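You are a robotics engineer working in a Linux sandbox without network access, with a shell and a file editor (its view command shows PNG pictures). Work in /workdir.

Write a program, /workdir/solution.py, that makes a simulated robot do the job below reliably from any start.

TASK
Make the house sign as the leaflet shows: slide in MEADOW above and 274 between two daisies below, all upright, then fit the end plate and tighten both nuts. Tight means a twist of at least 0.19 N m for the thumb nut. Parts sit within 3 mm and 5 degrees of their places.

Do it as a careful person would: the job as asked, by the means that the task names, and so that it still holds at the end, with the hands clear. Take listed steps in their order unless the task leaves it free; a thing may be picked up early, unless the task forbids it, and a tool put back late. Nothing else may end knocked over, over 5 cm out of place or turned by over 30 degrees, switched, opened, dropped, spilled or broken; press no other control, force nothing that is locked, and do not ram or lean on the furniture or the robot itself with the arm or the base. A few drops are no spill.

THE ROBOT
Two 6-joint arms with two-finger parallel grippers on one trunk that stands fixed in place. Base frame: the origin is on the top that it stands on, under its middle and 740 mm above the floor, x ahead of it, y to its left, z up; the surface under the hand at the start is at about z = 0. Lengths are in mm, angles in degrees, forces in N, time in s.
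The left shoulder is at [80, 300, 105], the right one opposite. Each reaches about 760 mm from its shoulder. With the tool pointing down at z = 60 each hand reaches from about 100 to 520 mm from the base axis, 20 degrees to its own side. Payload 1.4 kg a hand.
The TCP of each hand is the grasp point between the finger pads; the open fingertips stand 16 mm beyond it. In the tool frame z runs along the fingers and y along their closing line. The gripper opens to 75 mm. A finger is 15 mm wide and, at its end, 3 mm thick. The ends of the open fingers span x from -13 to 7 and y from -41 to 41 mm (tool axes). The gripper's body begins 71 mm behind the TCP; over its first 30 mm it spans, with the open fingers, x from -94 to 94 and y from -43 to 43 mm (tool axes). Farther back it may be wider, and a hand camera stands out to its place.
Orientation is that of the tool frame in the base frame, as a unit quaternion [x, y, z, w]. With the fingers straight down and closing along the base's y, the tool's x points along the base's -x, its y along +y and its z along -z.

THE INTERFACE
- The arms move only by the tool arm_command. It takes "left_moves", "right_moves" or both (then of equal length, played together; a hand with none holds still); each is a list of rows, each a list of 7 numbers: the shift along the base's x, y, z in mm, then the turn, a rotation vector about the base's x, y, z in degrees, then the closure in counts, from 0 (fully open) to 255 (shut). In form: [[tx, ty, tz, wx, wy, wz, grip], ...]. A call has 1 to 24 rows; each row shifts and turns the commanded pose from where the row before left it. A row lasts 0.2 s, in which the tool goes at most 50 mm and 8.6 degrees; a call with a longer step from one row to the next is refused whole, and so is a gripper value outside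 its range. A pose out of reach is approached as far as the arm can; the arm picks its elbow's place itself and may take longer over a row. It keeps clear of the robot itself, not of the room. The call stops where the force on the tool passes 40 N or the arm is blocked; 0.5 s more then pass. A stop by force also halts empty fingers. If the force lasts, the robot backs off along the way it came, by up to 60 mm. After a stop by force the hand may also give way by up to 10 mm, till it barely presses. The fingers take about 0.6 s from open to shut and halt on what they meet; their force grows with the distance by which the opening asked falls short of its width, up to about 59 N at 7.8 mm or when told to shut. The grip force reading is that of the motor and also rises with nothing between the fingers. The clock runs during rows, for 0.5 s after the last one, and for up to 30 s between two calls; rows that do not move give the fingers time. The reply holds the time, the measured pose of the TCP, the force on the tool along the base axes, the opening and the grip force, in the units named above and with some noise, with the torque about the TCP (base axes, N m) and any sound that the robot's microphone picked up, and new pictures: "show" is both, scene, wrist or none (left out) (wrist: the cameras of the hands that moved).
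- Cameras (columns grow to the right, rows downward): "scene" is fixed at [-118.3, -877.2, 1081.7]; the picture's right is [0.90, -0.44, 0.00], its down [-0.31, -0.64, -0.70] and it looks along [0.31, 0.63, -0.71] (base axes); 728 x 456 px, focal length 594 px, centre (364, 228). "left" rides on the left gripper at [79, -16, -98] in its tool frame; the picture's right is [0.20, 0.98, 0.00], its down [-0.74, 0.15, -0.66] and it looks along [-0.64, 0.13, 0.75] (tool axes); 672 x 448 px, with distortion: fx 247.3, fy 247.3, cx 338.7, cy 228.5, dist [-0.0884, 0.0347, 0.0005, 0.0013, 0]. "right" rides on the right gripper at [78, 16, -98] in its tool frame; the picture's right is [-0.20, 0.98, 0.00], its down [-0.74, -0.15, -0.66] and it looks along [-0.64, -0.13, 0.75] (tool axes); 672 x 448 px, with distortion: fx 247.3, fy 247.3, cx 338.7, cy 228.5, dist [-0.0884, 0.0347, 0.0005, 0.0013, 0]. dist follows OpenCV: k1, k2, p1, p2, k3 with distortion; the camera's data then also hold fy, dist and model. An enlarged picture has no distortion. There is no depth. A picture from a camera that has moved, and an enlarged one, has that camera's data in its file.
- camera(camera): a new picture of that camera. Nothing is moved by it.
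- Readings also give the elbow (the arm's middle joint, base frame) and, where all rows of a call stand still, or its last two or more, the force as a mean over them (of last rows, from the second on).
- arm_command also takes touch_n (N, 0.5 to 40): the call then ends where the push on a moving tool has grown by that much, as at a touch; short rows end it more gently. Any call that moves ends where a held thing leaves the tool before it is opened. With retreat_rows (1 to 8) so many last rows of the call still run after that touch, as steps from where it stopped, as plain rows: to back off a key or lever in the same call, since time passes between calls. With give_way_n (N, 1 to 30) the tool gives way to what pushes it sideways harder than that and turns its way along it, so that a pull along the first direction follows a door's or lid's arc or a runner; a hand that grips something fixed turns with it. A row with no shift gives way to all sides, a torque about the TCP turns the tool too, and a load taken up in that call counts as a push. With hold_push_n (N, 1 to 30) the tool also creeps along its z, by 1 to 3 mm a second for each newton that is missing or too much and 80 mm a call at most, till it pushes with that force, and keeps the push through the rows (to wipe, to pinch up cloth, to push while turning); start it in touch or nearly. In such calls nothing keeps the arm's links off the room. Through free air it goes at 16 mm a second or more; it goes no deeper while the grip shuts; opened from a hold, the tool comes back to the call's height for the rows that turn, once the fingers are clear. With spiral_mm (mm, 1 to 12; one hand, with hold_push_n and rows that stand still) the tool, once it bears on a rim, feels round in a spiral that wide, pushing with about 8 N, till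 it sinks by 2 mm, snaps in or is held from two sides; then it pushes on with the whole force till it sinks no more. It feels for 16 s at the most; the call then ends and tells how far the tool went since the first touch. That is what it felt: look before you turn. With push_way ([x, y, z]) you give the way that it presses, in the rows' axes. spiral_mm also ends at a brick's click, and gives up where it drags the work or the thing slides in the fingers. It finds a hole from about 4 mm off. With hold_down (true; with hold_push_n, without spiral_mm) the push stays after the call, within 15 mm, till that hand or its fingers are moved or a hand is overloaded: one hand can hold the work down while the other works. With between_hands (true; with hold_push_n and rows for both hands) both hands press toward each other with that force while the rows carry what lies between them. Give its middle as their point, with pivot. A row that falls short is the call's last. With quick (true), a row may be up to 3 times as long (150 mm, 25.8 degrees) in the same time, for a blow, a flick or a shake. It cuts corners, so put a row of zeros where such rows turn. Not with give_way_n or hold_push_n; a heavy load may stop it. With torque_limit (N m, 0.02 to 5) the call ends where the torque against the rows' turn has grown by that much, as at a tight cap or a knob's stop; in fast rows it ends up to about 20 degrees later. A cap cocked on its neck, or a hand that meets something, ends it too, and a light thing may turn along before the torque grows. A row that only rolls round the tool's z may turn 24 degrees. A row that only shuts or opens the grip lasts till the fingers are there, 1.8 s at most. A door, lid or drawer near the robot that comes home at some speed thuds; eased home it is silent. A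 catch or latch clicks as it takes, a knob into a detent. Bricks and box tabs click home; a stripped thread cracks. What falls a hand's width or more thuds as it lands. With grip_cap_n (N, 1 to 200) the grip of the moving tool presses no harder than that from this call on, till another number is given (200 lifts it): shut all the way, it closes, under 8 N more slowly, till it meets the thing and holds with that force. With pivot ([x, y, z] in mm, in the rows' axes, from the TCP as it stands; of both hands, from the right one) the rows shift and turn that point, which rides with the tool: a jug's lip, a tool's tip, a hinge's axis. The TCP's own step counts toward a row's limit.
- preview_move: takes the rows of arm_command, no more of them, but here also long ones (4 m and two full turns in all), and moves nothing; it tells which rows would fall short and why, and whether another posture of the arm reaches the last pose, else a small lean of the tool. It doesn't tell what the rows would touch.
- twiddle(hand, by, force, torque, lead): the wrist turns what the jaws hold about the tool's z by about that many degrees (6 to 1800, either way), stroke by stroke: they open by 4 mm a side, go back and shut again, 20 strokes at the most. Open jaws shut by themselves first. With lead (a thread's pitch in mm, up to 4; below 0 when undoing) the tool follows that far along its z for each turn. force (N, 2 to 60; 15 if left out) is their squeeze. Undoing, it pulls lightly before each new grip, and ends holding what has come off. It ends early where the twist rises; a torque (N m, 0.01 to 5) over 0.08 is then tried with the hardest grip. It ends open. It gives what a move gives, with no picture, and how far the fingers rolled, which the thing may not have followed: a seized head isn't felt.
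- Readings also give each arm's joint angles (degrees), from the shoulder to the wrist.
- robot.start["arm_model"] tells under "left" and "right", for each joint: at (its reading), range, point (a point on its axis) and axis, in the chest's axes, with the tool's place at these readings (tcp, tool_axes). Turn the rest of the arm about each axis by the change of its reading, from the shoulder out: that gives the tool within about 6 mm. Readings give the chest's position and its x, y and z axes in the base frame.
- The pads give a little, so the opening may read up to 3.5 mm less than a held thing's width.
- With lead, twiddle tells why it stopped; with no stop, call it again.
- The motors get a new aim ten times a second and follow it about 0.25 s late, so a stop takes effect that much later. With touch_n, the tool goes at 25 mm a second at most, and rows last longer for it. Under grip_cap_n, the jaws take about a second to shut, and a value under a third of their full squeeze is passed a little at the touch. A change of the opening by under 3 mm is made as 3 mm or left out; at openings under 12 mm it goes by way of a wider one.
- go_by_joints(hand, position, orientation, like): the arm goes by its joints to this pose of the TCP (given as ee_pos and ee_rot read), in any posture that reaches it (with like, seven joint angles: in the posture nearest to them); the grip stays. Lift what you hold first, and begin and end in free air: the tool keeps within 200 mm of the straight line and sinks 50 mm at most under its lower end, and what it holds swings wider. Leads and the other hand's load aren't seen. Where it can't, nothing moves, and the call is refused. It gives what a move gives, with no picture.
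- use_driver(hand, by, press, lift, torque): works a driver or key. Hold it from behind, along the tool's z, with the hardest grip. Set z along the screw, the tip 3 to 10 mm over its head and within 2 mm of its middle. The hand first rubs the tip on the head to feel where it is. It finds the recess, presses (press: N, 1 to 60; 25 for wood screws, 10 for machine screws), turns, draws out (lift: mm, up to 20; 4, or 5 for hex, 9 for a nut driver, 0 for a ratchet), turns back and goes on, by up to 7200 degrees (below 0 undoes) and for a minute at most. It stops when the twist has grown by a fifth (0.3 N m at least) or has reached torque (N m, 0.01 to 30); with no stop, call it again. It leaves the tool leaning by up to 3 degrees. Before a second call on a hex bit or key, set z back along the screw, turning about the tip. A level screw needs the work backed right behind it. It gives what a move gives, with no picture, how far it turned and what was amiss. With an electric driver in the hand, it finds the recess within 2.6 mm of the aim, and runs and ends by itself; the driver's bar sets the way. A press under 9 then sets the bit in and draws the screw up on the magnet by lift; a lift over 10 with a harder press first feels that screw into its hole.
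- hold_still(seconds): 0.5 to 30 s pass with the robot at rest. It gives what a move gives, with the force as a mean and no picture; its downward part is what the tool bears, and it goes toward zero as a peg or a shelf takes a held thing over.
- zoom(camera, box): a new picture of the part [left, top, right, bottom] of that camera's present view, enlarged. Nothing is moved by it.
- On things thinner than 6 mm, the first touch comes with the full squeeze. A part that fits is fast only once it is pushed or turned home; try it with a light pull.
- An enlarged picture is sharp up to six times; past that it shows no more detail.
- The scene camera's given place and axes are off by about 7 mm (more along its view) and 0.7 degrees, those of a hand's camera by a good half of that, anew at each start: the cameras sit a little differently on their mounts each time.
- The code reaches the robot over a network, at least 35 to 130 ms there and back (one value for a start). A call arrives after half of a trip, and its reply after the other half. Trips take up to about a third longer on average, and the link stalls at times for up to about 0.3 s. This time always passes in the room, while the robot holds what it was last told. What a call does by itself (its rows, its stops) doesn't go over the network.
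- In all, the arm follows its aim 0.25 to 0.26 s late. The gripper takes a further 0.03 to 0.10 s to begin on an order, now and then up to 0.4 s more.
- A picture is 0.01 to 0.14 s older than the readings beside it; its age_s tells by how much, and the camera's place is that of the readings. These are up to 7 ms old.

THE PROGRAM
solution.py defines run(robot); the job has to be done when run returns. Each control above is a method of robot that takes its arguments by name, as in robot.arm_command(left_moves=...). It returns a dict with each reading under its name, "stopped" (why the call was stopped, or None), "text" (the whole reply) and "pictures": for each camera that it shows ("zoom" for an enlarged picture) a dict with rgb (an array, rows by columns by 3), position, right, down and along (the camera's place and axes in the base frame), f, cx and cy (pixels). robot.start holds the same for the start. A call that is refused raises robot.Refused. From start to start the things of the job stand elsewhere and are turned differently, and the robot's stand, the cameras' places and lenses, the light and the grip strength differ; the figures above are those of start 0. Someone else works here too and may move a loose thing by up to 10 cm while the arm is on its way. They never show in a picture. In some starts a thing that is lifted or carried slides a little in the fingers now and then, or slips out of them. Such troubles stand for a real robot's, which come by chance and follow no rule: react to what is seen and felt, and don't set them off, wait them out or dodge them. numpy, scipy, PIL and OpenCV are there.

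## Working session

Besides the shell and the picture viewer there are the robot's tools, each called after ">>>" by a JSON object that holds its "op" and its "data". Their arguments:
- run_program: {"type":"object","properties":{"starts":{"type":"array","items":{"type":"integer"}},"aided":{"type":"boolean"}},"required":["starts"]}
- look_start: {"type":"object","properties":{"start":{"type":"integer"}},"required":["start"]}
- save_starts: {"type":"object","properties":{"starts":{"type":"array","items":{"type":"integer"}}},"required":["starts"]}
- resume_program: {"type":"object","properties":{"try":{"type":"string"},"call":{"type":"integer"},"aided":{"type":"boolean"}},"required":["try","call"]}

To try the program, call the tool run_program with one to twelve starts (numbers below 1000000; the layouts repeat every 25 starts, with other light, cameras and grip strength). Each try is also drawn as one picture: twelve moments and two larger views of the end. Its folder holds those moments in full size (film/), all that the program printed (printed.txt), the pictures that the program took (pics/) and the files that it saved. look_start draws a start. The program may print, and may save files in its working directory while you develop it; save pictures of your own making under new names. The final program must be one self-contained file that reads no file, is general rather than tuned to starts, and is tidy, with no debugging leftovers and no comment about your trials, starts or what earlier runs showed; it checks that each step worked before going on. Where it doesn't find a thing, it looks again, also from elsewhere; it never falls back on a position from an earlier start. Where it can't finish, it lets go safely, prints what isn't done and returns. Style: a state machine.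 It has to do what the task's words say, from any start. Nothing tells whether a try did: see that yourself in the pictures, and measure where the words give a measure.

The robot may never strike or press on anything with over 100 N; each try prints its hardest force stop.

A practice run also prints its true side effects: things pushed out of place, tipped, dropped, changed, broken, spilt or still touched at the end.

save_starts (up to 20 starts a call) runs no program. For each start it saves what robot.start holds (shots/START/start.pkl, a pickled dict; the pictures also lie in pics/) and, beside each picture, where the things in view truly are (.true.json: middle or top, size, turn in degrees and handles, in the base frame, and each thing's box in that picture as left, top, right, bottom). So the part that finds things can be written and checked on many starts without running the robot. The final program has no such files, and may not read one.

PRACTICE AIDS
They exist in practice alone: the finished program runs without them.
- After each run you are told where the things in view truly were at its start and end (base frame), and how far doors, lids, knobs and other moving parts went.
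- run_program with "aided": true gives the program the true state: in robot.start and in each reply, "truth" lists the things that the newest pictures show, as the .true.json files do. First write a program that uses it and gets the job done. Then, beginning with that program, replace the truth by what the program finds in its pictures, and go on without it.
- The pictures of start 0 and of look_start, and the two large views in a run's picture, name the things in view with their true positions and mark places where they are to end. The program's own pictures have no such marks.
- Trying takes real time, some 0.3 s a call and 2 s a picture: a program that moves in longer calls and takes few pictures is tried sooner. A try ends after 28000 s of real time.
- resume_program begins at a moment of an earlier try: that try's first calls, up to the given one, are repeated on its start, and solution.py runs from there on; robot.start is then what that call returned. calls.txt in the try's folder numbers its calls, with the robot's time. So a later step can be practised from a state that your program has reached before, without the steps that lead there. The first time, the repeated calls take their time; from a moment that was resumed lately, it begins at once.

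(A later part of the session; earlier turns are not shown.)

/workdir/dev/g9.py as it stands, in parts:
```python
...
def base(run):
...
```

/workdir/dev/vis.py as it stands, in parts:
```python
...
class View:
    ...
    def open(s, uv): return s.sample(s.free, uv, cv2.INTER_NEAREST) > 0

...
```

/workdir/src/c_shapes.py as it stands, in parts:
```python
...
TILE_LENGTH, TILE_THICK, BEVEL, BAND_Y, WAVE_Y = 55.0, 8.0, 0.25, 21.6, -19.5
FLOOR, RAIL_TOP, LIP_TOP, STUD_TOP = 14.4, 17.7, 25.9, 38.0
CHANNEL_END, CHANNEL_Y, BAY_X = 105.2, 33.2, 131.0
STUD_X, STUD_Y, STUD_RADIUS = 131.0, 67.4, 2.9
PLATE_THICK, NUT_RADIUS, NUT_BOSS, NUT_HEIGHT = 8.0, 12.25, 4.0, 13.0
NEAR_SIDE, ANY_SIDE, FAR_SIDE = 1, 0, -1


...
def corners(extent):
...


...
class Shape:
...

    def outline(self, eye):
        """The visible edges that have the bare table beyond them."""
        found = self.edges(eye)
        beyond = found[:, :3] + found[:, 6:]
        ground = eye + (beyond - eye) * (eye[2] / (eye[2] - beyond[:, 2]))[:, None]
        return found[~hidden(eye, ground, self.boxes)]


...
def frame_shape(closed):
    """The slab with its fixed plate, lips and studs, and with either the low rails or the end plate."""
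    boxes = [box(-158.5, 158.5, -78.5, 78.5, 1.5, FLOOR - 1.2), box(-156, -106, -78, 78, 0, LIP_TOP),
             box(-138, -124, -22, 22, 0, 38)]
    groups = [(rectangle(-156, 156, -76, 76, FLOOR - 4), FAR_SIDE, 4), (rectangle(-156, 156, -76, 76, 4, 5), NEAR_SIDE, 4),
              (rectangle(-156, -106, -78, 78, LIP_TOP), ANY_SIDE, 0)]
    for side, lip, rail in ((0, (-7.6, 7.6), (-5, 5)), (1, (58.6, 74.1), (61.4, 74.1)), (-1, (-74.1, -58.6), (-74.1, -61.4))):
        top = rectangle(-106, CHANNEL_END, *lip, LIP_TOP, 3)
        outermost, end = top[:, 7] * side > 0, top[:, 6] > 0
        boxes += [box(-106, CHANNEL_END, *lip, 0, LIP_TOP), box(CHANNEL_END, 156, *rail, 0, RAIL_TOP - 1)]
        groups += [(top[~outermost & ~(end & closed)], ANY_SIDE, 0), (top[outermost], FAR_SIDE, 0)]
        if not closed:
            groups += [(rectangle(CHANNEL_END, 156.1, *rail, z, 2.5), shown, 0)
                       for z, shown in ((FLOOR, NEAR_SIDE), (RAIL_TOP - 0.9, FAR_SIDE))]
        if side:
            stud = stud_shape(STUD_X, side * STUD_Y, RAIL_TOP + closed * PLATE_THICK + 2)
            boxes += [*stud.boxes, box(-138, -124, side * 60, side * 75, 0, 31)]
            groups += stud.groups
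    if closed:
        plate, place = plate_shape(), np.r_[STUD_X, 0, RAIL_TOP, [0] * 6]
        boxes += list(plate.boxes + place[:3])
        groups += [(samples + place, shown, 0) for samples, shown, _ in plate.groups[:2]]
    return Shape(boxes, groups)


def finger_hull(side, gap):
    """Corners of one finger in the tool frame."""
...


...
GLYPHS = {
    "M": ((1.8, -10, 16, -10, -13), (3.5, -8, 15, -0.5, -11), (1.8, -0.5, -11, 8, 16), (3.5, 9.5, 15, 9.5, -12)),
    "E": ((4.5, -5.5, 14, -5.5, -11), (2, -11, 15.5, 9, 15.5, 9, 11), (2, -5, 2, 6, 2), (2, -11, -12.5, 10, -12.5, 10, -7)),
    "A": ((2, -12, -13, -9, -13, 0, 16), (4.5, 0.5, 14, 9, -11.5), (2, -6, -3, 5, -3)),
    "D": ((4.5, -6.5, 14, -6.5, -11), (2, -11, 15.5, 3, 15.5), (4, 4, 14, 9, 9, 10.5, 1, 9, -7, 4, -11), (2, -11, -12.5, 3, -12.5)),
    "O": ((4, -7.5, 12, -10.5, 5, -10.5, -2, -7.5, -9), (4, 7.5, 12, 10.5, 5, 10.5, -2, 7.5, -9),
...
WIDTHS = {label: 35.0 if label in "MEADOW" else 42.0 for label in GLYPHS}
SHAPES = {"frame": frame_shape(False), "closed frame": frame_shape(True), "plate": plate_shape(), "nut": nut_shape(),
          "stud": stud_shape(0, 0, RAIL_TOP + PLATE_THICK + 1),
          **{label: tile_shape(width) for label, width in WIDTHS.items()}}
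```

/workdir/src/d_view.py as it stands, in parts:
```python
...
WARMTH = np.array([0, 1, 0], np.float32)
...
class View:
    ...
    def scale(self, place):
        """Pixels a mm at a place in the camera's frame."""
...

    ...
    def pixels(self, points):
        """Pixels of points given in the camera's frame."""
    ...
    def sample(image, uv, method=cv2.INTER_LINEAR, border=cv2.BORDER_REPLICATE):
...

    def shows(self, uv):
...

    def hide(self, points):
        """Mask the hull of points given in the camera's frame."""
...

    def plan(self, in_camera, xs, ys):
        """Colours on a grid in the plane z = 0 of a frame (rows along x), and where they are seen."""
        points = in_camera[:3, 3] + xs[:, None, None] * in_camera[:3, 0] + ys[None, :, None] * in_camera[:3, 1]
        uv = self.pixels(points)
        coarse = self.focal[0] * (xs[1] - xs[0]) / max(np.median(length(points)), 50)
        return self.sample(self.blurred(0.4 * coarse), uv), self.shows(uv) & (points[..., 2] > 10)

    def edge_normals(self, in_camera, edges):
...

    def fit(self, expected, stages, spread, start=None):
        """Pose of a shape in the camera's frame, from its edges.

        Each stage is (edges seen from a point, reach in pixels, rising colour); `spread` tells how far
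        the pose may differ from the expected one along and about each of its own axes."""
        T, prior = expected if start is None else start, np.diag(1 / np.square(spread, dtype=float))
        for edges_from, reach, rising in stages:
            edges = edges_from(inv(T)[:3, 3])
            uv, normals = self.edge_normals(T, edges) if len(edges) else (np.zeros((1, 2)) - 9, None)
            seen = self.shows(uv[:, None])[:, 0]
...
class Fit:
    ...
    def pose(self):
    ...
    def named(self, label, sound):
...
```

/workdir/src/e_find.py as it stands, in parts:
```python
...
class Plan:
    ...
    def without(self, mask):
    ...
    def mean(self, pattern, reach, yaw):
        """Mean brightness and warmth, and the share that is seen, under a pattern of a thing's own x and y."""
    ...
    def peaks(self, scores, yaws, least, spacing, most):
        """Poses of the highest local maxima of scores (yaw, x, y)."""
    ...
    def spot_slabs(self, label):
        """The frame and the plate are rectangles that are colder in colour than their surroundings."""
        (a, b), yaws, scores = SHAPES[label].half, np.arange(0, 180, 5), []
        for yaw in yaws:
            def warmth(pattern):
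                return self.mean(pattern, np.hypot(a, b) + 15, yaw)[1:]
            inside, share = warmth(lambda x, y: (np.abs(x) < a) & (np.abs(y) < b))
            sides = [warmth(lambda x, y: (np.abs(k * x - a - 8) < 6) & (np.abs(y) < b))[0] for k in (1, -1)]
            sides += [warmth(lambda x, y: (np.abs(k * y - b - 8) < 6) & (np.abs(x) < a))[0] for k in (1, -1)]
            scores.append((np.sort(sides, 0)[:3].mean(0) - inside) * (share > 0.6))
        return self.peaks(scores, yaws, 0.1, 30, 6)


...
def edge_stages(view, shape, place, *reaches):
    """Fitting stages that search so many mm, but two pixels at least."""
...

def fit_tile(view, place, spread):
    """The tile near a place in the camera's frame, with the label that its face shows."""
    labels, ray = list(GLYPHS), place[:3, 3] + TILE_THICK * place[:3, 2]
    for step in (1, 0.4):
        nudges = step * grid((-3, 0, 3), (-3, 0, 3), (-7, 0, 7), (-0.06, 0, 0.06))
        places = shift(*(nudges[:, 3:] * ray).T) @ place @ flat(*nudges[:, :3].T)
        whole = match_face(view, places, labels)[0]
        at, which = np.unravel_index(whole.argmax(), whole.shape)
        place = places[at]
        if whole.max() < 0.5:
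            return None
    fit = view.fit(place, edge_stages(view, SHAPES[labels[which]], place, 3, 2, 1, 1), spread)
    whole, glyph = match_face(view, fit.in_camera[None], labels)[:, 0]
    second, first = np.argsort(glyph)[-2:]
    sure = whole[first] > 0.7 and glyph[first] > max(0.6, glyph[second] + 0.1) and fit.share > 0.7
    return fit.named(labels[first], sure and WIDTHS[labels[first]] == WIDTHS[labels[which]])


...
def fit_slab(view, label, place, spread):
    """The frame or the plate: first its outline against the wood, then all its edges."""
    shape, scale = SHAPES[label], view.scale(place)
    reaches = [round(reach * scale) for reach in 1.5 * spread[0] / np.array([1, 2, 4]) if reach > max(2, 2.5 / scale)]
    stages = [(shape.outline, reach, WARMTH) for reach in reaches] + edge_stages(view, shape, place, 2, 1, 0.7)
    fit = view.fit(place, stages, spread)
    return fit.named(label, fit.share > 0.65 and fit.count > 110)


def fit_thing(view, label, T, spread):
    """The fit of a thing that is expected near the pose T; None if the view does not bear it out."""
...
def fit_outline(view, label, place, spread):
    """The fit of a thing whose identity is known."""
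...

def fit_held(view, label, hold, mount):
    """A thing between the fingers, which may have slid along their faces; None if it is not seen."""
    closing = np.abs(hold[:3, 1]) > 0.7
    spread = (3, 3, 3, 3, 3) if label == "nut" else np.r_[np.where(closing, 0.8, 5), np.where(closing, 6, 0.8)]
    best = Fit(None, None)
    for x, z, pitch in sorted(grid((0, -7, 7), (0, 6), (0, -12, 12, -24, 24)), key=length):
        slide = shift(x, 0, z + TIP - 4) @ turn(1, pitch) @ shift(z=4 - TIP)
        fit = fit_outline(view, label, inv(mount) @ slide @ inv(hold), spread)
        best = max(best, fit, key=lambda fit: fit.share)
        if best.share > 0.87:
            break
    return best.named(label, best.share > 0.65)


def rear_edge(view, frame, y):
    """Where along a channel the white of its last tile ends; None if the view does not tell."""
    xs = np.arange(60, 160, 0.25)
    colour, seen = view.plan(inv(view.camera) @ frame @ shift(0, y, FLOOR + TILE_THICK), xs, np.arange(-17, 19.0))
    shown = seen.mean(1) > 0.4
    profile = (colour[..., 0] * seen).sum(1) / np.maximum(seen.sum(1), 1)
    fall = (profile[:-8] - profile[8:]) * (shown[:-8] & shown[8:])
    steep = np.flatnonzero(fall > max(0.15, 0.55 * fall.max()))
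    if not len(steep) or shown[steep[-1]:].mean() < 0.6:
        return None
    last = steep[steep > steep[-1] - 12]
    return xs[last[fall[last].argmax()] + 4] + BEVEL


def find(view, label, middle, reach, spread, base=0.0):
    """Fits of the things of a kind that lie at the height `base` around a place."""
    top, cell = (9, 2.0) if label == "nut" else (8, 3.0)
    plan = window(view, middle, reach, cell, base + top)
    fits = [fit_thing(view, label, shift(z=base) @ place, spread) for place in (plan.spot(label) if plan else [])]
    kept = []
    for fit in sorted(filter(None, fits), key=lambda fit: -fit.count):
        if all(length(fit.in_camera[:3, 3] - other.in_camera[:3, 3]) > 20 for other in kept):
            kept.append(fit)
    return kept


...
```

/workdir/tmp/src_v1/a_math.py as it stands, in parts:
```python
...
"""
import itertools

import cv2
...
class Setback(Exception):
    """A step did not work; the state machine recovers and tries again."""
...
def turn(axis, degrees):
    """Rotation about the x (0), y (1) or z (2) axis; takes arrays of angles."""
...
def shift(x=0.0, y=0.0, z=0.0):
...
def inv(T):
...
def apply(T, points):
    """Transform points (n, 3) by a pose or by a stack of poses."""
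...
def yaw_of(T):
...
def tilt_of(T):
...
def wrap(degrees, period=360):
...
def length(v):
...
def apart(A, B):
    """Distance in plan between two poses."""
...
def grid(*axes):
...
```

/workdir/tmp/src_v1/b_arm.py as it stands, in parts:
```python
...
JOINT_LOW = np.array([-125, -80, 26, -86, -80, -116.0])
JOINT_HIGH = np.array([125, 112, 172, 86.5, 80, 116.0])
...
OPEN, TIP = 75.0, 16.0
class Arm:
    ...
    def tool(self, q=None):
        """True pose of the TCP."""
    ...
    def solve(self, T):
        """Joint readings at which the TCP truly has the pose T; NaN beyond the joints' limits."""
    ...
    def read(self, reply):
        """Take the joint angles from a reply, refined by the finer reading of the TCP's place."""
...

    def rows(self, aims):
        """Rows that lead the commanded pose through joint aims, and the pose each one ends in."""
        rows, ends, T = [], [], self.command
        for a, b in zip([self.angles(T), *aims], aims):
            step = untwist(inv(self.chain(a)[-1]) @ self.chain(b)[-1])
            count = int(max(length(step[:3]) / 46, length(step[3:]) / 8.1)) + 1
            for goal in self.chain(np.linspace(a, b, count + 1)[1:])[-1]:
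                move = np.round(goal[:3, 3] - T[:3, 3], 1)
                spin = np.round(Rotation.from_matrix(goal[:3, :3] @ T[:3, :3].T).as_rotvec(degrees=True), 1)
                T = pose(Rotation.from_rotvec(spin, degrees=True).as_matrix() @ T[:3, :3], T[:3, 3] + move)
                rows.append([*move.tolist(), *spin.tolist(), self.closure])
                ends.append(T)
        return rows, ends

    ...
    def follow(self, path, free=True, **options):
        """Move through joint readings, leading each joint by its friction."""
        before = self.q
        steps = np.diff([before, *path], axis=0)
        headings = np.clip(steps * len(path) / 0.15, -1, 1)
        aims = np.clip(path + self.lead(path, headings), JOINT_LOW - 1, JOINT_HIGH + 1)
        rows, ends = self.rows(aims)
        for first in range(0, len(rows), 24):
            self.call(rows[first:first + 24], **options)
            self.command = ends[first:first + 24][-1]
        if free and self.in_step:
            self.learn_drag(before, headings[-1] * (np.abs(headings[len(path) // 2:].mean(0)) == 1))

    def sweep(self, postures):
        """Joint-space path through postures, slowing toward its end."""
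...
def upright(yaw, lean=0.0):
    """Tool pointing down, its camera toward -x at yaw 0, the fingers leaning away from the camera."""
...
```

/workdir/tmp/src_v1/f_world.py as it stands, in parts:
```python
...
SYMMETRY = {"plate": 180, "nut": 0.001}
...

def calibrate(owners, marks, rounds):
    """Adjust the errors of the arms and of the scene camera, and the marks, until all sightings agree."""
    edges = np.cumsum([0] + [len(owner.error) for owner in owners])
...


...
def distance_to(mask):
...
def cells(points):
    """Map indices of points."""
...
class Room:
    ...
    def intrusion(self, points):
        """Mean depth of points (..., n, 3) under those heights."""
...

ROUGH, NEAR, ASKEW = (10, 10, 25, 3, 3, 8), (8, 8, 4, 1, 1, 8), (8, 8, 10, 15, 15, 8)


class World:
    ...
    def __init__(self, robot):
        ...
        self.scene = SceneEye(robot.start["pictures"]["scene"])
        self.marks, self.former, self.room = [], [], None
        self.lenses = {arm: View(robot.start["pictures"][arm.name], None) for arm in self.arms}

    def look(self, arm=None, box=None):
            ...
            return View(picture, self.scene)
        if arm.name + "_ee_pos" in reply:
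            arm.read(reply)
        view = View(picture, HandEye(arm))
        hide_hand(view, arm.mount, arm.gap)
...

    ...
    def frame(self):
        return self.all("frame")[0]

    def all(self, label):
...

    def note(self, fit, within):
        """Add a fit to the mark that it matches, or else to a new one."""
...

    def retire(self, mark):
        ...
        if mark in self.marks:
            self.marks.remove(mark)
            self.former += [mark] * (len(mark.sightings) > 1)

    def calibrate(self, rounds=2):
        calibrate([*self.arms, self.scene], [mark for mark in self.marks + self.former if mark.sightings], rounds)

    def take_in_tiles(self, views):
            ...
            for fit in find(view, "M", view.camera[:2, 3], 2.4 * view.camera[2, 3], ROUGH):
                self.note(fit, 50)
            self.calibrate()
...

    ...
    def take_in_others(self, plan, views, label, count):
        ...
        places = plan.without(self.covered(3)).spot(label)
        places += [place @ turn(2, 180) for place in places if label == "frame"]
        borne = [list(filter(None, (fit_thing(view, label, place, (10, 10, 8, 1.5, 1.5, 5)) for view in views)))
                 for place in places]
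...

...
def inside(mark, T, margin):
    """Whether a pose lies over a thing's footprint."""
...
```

```bash
cd /workdir; rm -rf tmp/src_v2; cp -r src tmp/src_v2; python - <<'EOF'
import re
def sub(path, old, new, count=1):
    s=open(path).read()
    assert s.count(old)>=1, (path, old[:60])
    assert count!=1 or s.count(old)==1, (path, old[:60], s.count(old))
    open(path,'w').write(s.replace(old,new))
# a_math
sub('src/a_math.py','import itertools\n','import collections\nimport contextlib\nimport itertools\n')
# arm: quick rows
sub('src/b_arm.py','''    def rows(self, aims):
        """Rows that lead the commanded pose through joint aims, and the pose each one ends in."""
        rows, ends, T = [], [], self.command
''','''    def rows(self, aims, quick):
        """Rows that lead the commanded pose through joint aims, and the pose each one ends in."""
        rows, ends, T = [], [], self.command
''')
sub('src/b_arm.py','count = int(max(length(step[:3]) / 46, length(step[3:]) / 8.1)) + 1','count = int(max(length(step[:3]) / 46, length(step[3:]) / 8.1) / (3 if quick else 1)) + 1')
sub('src/b_arm.py','rows, ends = self.rows(aims)','rows, ends = self.rows(aims, options.get("quick"))')
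# shapes
sub('src/c_shapes.py','''NEAR_SIDE, ANY_SIDE, FAR_SIDE = 1, 0, -1
''','''LIPS, RAILS = ((-7.6, 7.6), (58.6, 74.1), (-74.1, -58.6)), ((-5, 5), (61.4, 74.1), (-74.1, -61.4))
NEAR_SIDE, ANY_SIDE, FAR_SIDE = 1, 0, -1
''')
sub('src/c_shapes.py','''    for side, lip, rail in ((0, (-7.6, 7.6), (-5, 5)), (1, (58.6, 74.1), (61.4, 74.1)), (-1, (-74.1, -58.6), (-74.1, -61.4))):
''','''    for side, lip, rail in zip((0, 1, -1), LIPS, RAILS):
''')
sub('src/c_shapes.py','''    def outline(self, eye):
''','''    def hull(self, margin=0.0):
        """Corners of the main box, widened in plan."""
        return corners(self.boxes[0] + [[-margin, -margin, 0], [margin, margin, 0]])

    def outline(self, eye):
''')
# view
sub('src/d_view.py','''    def fit(self, expected, stages, spread, start=None):
''','''    def likely_places(self, shape, place, reach):
        """Shifts of a place at which a shape's edges have the most contrast across them, best first."""
        edges = shape.edges(inv(place)[:3, 3])
        edges = edges[self.shows(self.pixels(apply(place, edges[:, :3]))[None])[0]] if len(edges) else edges
        if len(edges) < 15:
            return
        edges, step = edges[::len(edges) // 150 + 1], max(1.5 / self.scale(place), 1.2)
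        nudges = grid(*[np.arange(-reach, reach, step)] * 2, range(-4, 5, 2))
        across = self.edge_normals(place, edges)[1] * max(1, 0.6 * step * self.scale(place))
        uv, image = self.pixels(apply(place, edges[:, :3] + nudges[:, None])), cv2.GaussianBlur(self.plain, (0, 0), 1)
        contrast = length(self.sample(image, uv + across) - self.sample(image, uv - across))
        merit = (np.minimum(contrast, 0.08) * self.shows(uv)).mean(1)
        for _ in range(4):
            best = nudges[merit.argmax()]
            merit[length(nudges - best) < 3] = 0
            yield place @ shift(*best)

    def fit(self, expected, stages, spread, start=None):
''')
sub('src/d_view.py','''    def plan(self, in_camera, xs, ys):
''','''    def without(self, hulls):
        """The same view with some hulls masked, which are given in the base frame."""
        view = copy.copy(self)
        view.free = self.free.copy()
        for points in hulls:
            view.hide(apply(inv(self.camera), points))
        return view

    def plan(self, in_camera, xs, ys):
''')
sub('src/a_math.py','import contextlib\n','import contextlib\nimport copy\n')
# find
sub('src/e_find.py','''        return self.peaks(scores, yaws, 0.1, 30, 6)
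''','''        places = self.peaks(scores, yaws, 0.1, 30, 6)
        return places if label == "plate" else places + [place @ turn(2, 180) for place in places]
''')
sub('src/e_find.py','''def fit_tile(view, place, spread):
    """The tile near a place in the camera's frame, with the label that its face shows."""
    labels, ray = list(GLYPHS), place[:3, 3] + TILE_THICK * place[:3, 2]
''','''def fit_tile(view, expected, spread):
    """The tile near a place in the camera's frame, with the label that its face shows."""
    labels, place, ray = list(GLYPHS), expected, expected[:3, 3] + TILE_THICK * expected[:3, 2]
''')
sub('src/e_find.py','fit = view.fit(place, edge_stages(view, SHAPES[labels[which]], place, 3, 2, 1, 1), spread)','fit = view.fit(expected, edge_stages(view, SHAPES[labels[which]], place, 3, 2, 1, 1), spread, place)')
sub('src/e_find.py','''    stages = [(shape.outline, reach, WARMTH) for reach in reaches] + edge_stages(view, shape, place, 2, 1, 0.7)
    fit = view.fit(place, stages, spread)
    return fit.named(label, fit.share > 0.65 and fit.count > 110)
''','''    stages = edge_stages(view, shape, place, 2, 1.5, 1, 0.7)
    fit = view.fit(place, [(shape.outline, reach, WARMTH) for reach in reaches] + stages, spread)
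    if fit.share < 0.95 and (fit.share > 0.45 or spread[2] < 4):
        for start in view.likely_places(shape, fit.in_camera if fit.share > 0.5 else place, 10):
            fit = max(fit, view.fit(place, stages, spread, start), key=lambda fit: fit.share)
            if fit.share > 0.95:
                break
    return fit.named(label, fit.share > 0.7 and fit.count > 110)
''')
s=open('src/e_find.py').read()
a=s.index('def rear_edge'); b=s.index('def find(view')
open('tmp/rear_edge.py','w').write(s[a:b])
s=s[:a]+s[b:]
s=s.replace('''def fit_held(view''','''def fit_known(view, label, T, spread):
    """The fit of a thing that should be at the pose T; its edges will do where glare hides the rest."""
    fit = fit_thing(view, label, T, spread)
    if fit:
        return fit if fit.label == label else None
    fit = fit_outline(view, label, inv(view.camera) @ T, spread)
    return fit.named(label, fit.share > 0.8 and fit.count > 40)


def fit_held(view''')
open('src/e_find.py','w').write(s)
# world
sub('src/f_world.py','''def calibrate(owners''','''class Perch(Mark):
    """A thing that lies on top of something or leans on it; it is of no use for the calibration."""

    def __init__(self, label, T):
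        super().__init__(label, T)
        self.pose = T

    def add(self, fit):
        self.pose = fit.pose


def mark_at(label, T):
    return (Perch if T[2, 3] > 6 or tilt_of(T) > 7 else Mark)(label, T)


def calibrate(owners''')
sub('src/f_world.py','''        if arm.name + "_ee_pos" in reply:
            arm.read(reply)
''','')
sub('src/f_world.py','''        return self.all("frame")[0]
''','''        return self.all(self.frame_label)[0]
''')
sub('src/f_world.py','''        self.marks, self.former, self.room = [], [], None
''','''        self.marks, self.former, self.last_seen = [], [], {}
        self.frame_label, self.room = "frame", None
''')
sub('src/f_world.py','def note(self, fit, within):','def record(self, fit, within):')
sub('src/f_world.py','self.note(','self.record(',count=2)
sub('src/f_world.py','''            self.marks.remove(mark)
''','''            self.marks.remove(mark)
            self.last_seen[mark.label] = mark.pose
''')
sub('src/f_world.py','''    def calibrate(self, rounds=2):
''','''    def close_frame(self):
        """From now on the frame is known with its end plate."""
        frame = self.frame
        self.frame_label = frame.label = "closed frame"

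    def calibrate(self, rounds=2):
''')
sub('src/f_world.py','''        places += [place @ turn(2, 180) for place in places if label == "frame"]
''','')
sub('src/f_world.py','''ROUGH, NEAR, ASKEW = (10, 10, 25, 3, 3, 8), (8, 8, 4, 1, 1, 8), (8, 8, 10, 15, 15, 8)
''','''# How far a pose may differ from the expected one, along and about the thing's own axes.
ROUGH, NEAR, ASKEW = (10, 10, 25, 3, 3, 8), (8, 8, 4, 1, 1, 8), (8, 8, 10, 15, 15, 8)
STEADY, GUIDED = (5, 5, 2, 0.4, 0.4, 2), (8, 1.5, 0.5, 0.5, 0.5, 3)
''')
EOF
cat > src/g_plan.py <<'EOF'


# ---------------------------------------------------------------- planning

TRAVEL = 54.0
LEANS = (-30, -15, 0, 15, 30, 41)
REGRASP = 3.0
PAD = np.array([0, 0, 12.0])
NUT_GAP, NUT_TIPS, ARC_STEP = 39.0, RAIL_TOP + PLATE_THICK + 4, 7.5
HAND_BULK = np.vstack([grid((-94, -55, -15, 14), (-43, 0, 43), (-71,)), grid((-94, -44, 6), (-43, 43), (-110,)),
                       grid((55, 97), (-32, 32), (-80, -118)), grid((-84, -4), (-40, 40), (-165, -225))])


def hand_points(gap):
    return np.vstack([finger_hull(1, gap), finger_hull(-1, gap), HAND_BULK])


def hover(T):
    """The pose raised so that it can be carried over all the parts."""
    return shift(z=max(TRAVEL - T[2, 3], 28)) @ T


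class Step:
    """One part of the job: where it is laid in the frame, and where it ends."""

    def __init__(self, label, laid, final=None, last=False):
        self.label, self.laid, self.final, self.last = label, laid, laid if final is None else final, last

    def __str__(self):
        return {"plate": "the end plate", "nut": "a thumb nut"}.get(self.label, f"the {self.label} tile")

    def on_track(self, T):
        """Whether a pose in the frame lies on the way from where the thing is laid to where it ends."""
        nearest = np.clip(T[:3, 3], *np.sort([self.laid[:3, 3], self.final[:3, 3]], 0))
        turned = wrap(yaw_of(T), SYMMETRY.get(self.label, 360))
        return (np.abs(T[:3, 3] - nearest) < (9, 5, 6)).all() and abs(turned) < 8


def leaflet_steps():
    steps = []
    for y, row in ((CHANNEL_Y, "MEADOW"), (-CHANNEL_Y, ("daisy", "2", "7", "4", "daisy"))):
        for k, label in enumerate(row):
            final = shift(WIDTHS[label] * (k + 0.5) - CHANNEL_END, y, FLOOR)
            steps.append(Step(label, shift(BAY_X, y, FLOOR), final, k == len(row) - 1))
    steps.append(Step("plate", shift(STUD_X, 0, RAIL_TOP)))
    return steps + [Step("nut", shift(STUD_X, y, STUD_TOP), shift(STUD_X, y, RAIL_TOP + PLATE_THICK))
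                    for y in (STUD_Y, -STUD_Y)]


class Grip:
    """A way for one arm to hold a thing: `hold` is the tool's pose in the thing's frame."""

    def __init__(self, arm, label, side, lean):
        self.arm, self.label, self.lean = arm, label, lean
        across = side % 180 == 90
        self.width = {"nut": 2 * NUT_RADIUS, "plate": 14.0}.get(label) or (WIDTHS[label] if across else TILE_LENGTH)
        self.gap = min(self.width + 16, OPEN)
        self.hold = upright(side, lean) @ shift(*-PAD)
        self.hold[2, 3] += {"nut": 4.5, "plate": PLATE_THICK + 2.5}.get(label, 2.0) - self.tips()
        self.fits_frame = lean == 0 if label == "nut" else across and -15 <= lean <= 30
        self.cost = 0.6 * (lean / 30) ** 2 + 0.5 * (lean < -15)

    def tips(self):
        """Height of the fingertips over the thing's underside."""
        return apply(self.hold, finger_hull(1, self.width))[:, 2].min()

    def holds(self):
        """Whether the shut fingers stand as far apart as the thing is wide."""
        return -5 < self.arm.gap - self.width < 2


def grips(arms, label):
    sides = {"nut": range(0, 360, 30), "plate": (90, 270)}.get(label, range(0, 360, 90))
    return [Grip(arm, label, side, lean) for arm in arms for side in sides for lean in LEANS]


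class Planner:
    """Chooses grips, places to put a thing down for a new grip, views, and ways through the air."""

    def __init__(self, world):
        self.world, self.shunned, self.parks = world, [], {}

    def effort(self, arm, tools, gap, lift=TRAVEL):
        """How awkward it is to work at tool poses and `lift` mm over them; infinite out of reach."""
        q = arm.solve(np.stack([tools, shift(z=lift) @ tools]))
        slack = np.minimum(q - JOINT_LOW, JOINT_HIGH - q).min(0)
        cost = 2 * (np.clip(1 - slack / (10, 10, 12, 4, 10, 12), 0, None) ** 2).sum(-1) + 0.3 * (q[0, ..., 5] / 116) ** 2
        cost += 0.05 * np.clip(-q[..., 1].min(0) - 10, 0, None)
        cost += 0.3 * self.world.room.intrusion(apply(tools, hand_points(gap)))
        other = next(other for other in self.world.arms if other is not arm)
        parked = np.linspace(other.base, other.tool(self.parks[other])[:3, 3], 5)[:, :2]
        cost += 0.04 * np.clip(240 - length(tools[..., None, :2, 3] - parked).min(-1), 0, None)
        for who, T in self.shunned:
            alike = (apart(tools, T) < 45) & (np.abs(tools - T)[..., :3, :3].max((-1, -2)) < 0.2)
            cost += 4 * alike * (who is arm)
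        return np.where(np.isnan(cost), np.inf, cost)

    def crowding(self, tool, gap, mark):
        """How deep the hand would reach into the other things, with a margin."""
        points, depth = apply(tool, hand_points(gap)), 0
        for other in self.world.marks:
            if other is not mark:
                local, boxes = apply(inv(other.pose), points)[:, None], SHAPES[other.label].boxes
                within = np.minimum(local - boxes[:, 0] + (4, 4, 99), boxes[:, 1] - local + (4, 4, 0)).min(2)
                depth += max(within.max(), 0)
        return depth

    # -- taking and laying

    def spots(self, label, own):
        """Poses on the bare table where a thing can be put down with room for the fingers."""
        radius = length(SHAPES[label].half) + 18
        places = shift(*grid(np.arange(100, 700, 25), np.arange(-700, 701, 25)).T)
        free = distance_to(~self.world.room.bare)[cells(places[:, :2, 3])] > radius
        for mark in self.world.marks:
            free &= ~inside(mark, places, radius) | (mark is own)
        kept = []
        for place in places[free]:
            if all(apart(place, other) > 60 for other in kept):
                kept.append(place)
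        return (np.reshape(kept, (-1, 1, 4, 4)) @ turn(2, np.arange(0, SYMMETRY.get(label, 360), 30))).reshape(-1, 4, 4)

    def at_frame(self, grip, places):
        """Effort of working with a grip at poses in the frame; over a nut the camera should face the frame."""
        tools = places @ grip.hold
        cost = self.effort(grip.arm, self.world.frame.pose @ tools, grip.width, 35) + grip.cost
        if grip.label == "nut":
            cost += (length((tools @ shift(-60))[..., :2, 3] - (100, 0)) / 80) ** 2
        return cost if grip.fits_frame else cost + np.inf

    def laying(self, step, grip):
        """Effort of laying the thing in the frame with a grip, and the best pose for it there."""
        turns = {"nut": np.arange(0, 360, 30), "plate": (0, 180)}.get(step.label, (0,))
        places = step.laid @ turn(2, np.array(turns))
        cost = self.at_frame(grip, places)
        return cost.min(), places[cost.argmin()]

    def relays(self, step, choices, direct, own):
        """Places for a new grip, the effort that remains from each, and that which remains with each grip."""
        spots = self.spots(step.label, own)
        table = np.array([self.effort(grip.arm, spots @ grip.hold, grip.gap) + grip.cost + 2 * (grip.lean > 30)
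                          for grip in choices])
        onward = direct
        for _ in range(3):
            rest = REGRASP + (table + onward[:, None]).min(0)
            onward = np.minimum(direct, (table + rest).min(1, initial=np.inf))
        return spots, rest, onward

    def choose_grip(self, step, mark):
        """The best grip on a thing where it lies, and the whole effort of the step with it."""
        choices = grips(self.world.arms, step.label)
        lift = hover(mark.pose)[2, 3] - mark.pose[2, 3]
        taking = np.array([self.effort(grip.arm, mark.pose @ grip.hold, grip.gap, lift) + grip.cost for grip in choices])
        for k in np.flatnonzero(np.isfinite(taking)):
            taking[k] += 0.8 * self.crowding(mark.pose @ choices[k].hold, choices[k].gap, mark)
        onward = np.array([self.laying(step, grip)[0] for grip in choices])
        if (taking + onward).min() > taking.min() + onward.min() + REGRASP:
            onward = self.relays(step, choices, onward, mark)[2]
        return choices[(taking + onward).argmin()], (taking + onward).min()

    def choose_place(self, step, grip):
        """Where to take a held thing: (True, pose in the frame) or (False, pose on the table)."""
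        choices = grips(self.world.arms, step.label)
        direct = np.array([self.laying(step, choice)[0] for choice in choices])
        cost, place = self.laying(step, grip)
        if cost < direct.min() + REGRASP:
            return True, place
        spots, rest, _ = self.relays(step, choices, direct, None)
        here = self.effort(grip.arm, spots @ grip.hold, grip.gap) + grip.cost + apart(spots, grip.arm.tool()) / 600
        total = here + np.minimum(rest, 1000)
        if not np.isfinite(min(cost, total.min(initial=np.inf))):
            raise Setback(f"there is no place to take {step} to")
        return (True, place) if cost <= total.min(initial=np.inf) else (False, spots[total.argmin()])

    # -- working on a thing in the frame

    def handler(self, label, *places):
        """The grip for looking at a thing at poses in the frame, and for pushing or turning it there."""
        arcs = {arm: len(self.arc(arm, self.world.frame.pose @ places[0])) if label == "nut" else 99 for arm in self.world.arms}

        def cost(grip):
            change = np.abs(grip.arm.solve(self.world.frame.pose @ places[0] @ grip.hold) - grip.arm.q).max()
            return self.at_frame(grip, np.array(places)).max() + np.nan_to_num(change) / 150 + 60 / (arcs[grip.arm] + 1)
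        return min((grip for grip in grips(self.world.arms, label) if grip.fits_frame), key=cost)

    def arc(self, arm, nut):
        """The longest clockwise run of tool poses in which the fingers stand around a nut on its stud."""
        tools = shift(*nut[:2, 3], NUT_TIPS) @ upright(-np.arange(0, 720, ARC_STEP)) @ shift(z=-TIP)
        cost = self.effort(arm, tools, NUT_GAP, 0) + self.world.room.intrusion(apply(tools, hand_points(NUT_GAP)))
        runs = itertools.groupby(range(len(tools)), key=lambda k: cost[k] < cost.min() + 2.5)
        return tools[max((list(run) for free, run in runs if free), key=len, default=[])]

    # -- searching and travelling

    def vantages(self, near):
        """Arms, tool poses and the places they look at: a given place from several sides, then all the table."""
        places = grid(np.arange(60, 850, 140), np.arange(-840, 841, 140))
        places = places[distance_to(self.world.room.table)[cells(places)] < 30]
        places = sorted(places, key=lambda place: length(place - near))
        yaws, leans = grid(range(0, 360, 30), (0, 20, 40)).T
        used = collections.defaultdict(float)
        for place in [near] * 2 + places[:6] + [near] + places[6:] + places:
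            tools = shift(*place) @ upright(yaws, leans) @ shift(18, 0, -110)
            costs = np.array([self.effort(arm, tools, OPEN, 0) + leans / 40 + used[tuple(place)] for arm in self.world.arms])
            which, best = np.unravel_index(costs.argmin(), costs.shape)
            used[tuple(place)] += 3 * (np.abs(wrap(yaws - yaws[best])) < 80)
            if costs.min() < 10:
                yield self.world.arms[which], tools[best], place

    def way(self, arm, goal, load):
        """A path to a posture that keeps the hand and its load off the table and away from tall things."""
        points, ends = np.vstack([hand_points(arm.gap), load]), np.array([arm.q, goal])
        tools = arm.tool(ends)
        lows = apply(tools, points)[..., 2].min(1)
        outward = np.c_[np.cos(np.radians(ends[:, 0])), np.sin(np.radians(ends[:, 0]))]
        radii = ((tools[:, :2, 3] - arm.base[:2]) * outward).sum(1)
        routes = [[]] + [arm.solve(shift(*(outward * (radius - radii)[:, None]).T) @ tools) for radius in (200, 280, 360)]
        best = np.inf, None
        for route in routes:
            path = arm.sweep([q for q in route if not np.isnan(q).any()] + [goal])
            trace = arm.tool(path)
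            sag = np.clip(min(*lows, TRAVEL) - apply(trace, points)[..., 2].min(1), 0, None)
            raised = arm.solve(shift(z=sag) @ trace)
            path = np.where(np.isnan(raised), path, raised)
            swept = apply(arm.tool(path), points)
            cost = (self.world.room.intrusion(swept).sum() if self.world.room else 0) + 0.15 * len(path)
            cost += np.clip(min(*lows, TRAVEL) - 6 - swept[..., 2].min(1), 0, None).sum()
            best = min(best, (cost, path), key=lambda pair: pair[0])
        return best[1]
EOF
```

```text
(no output)
```

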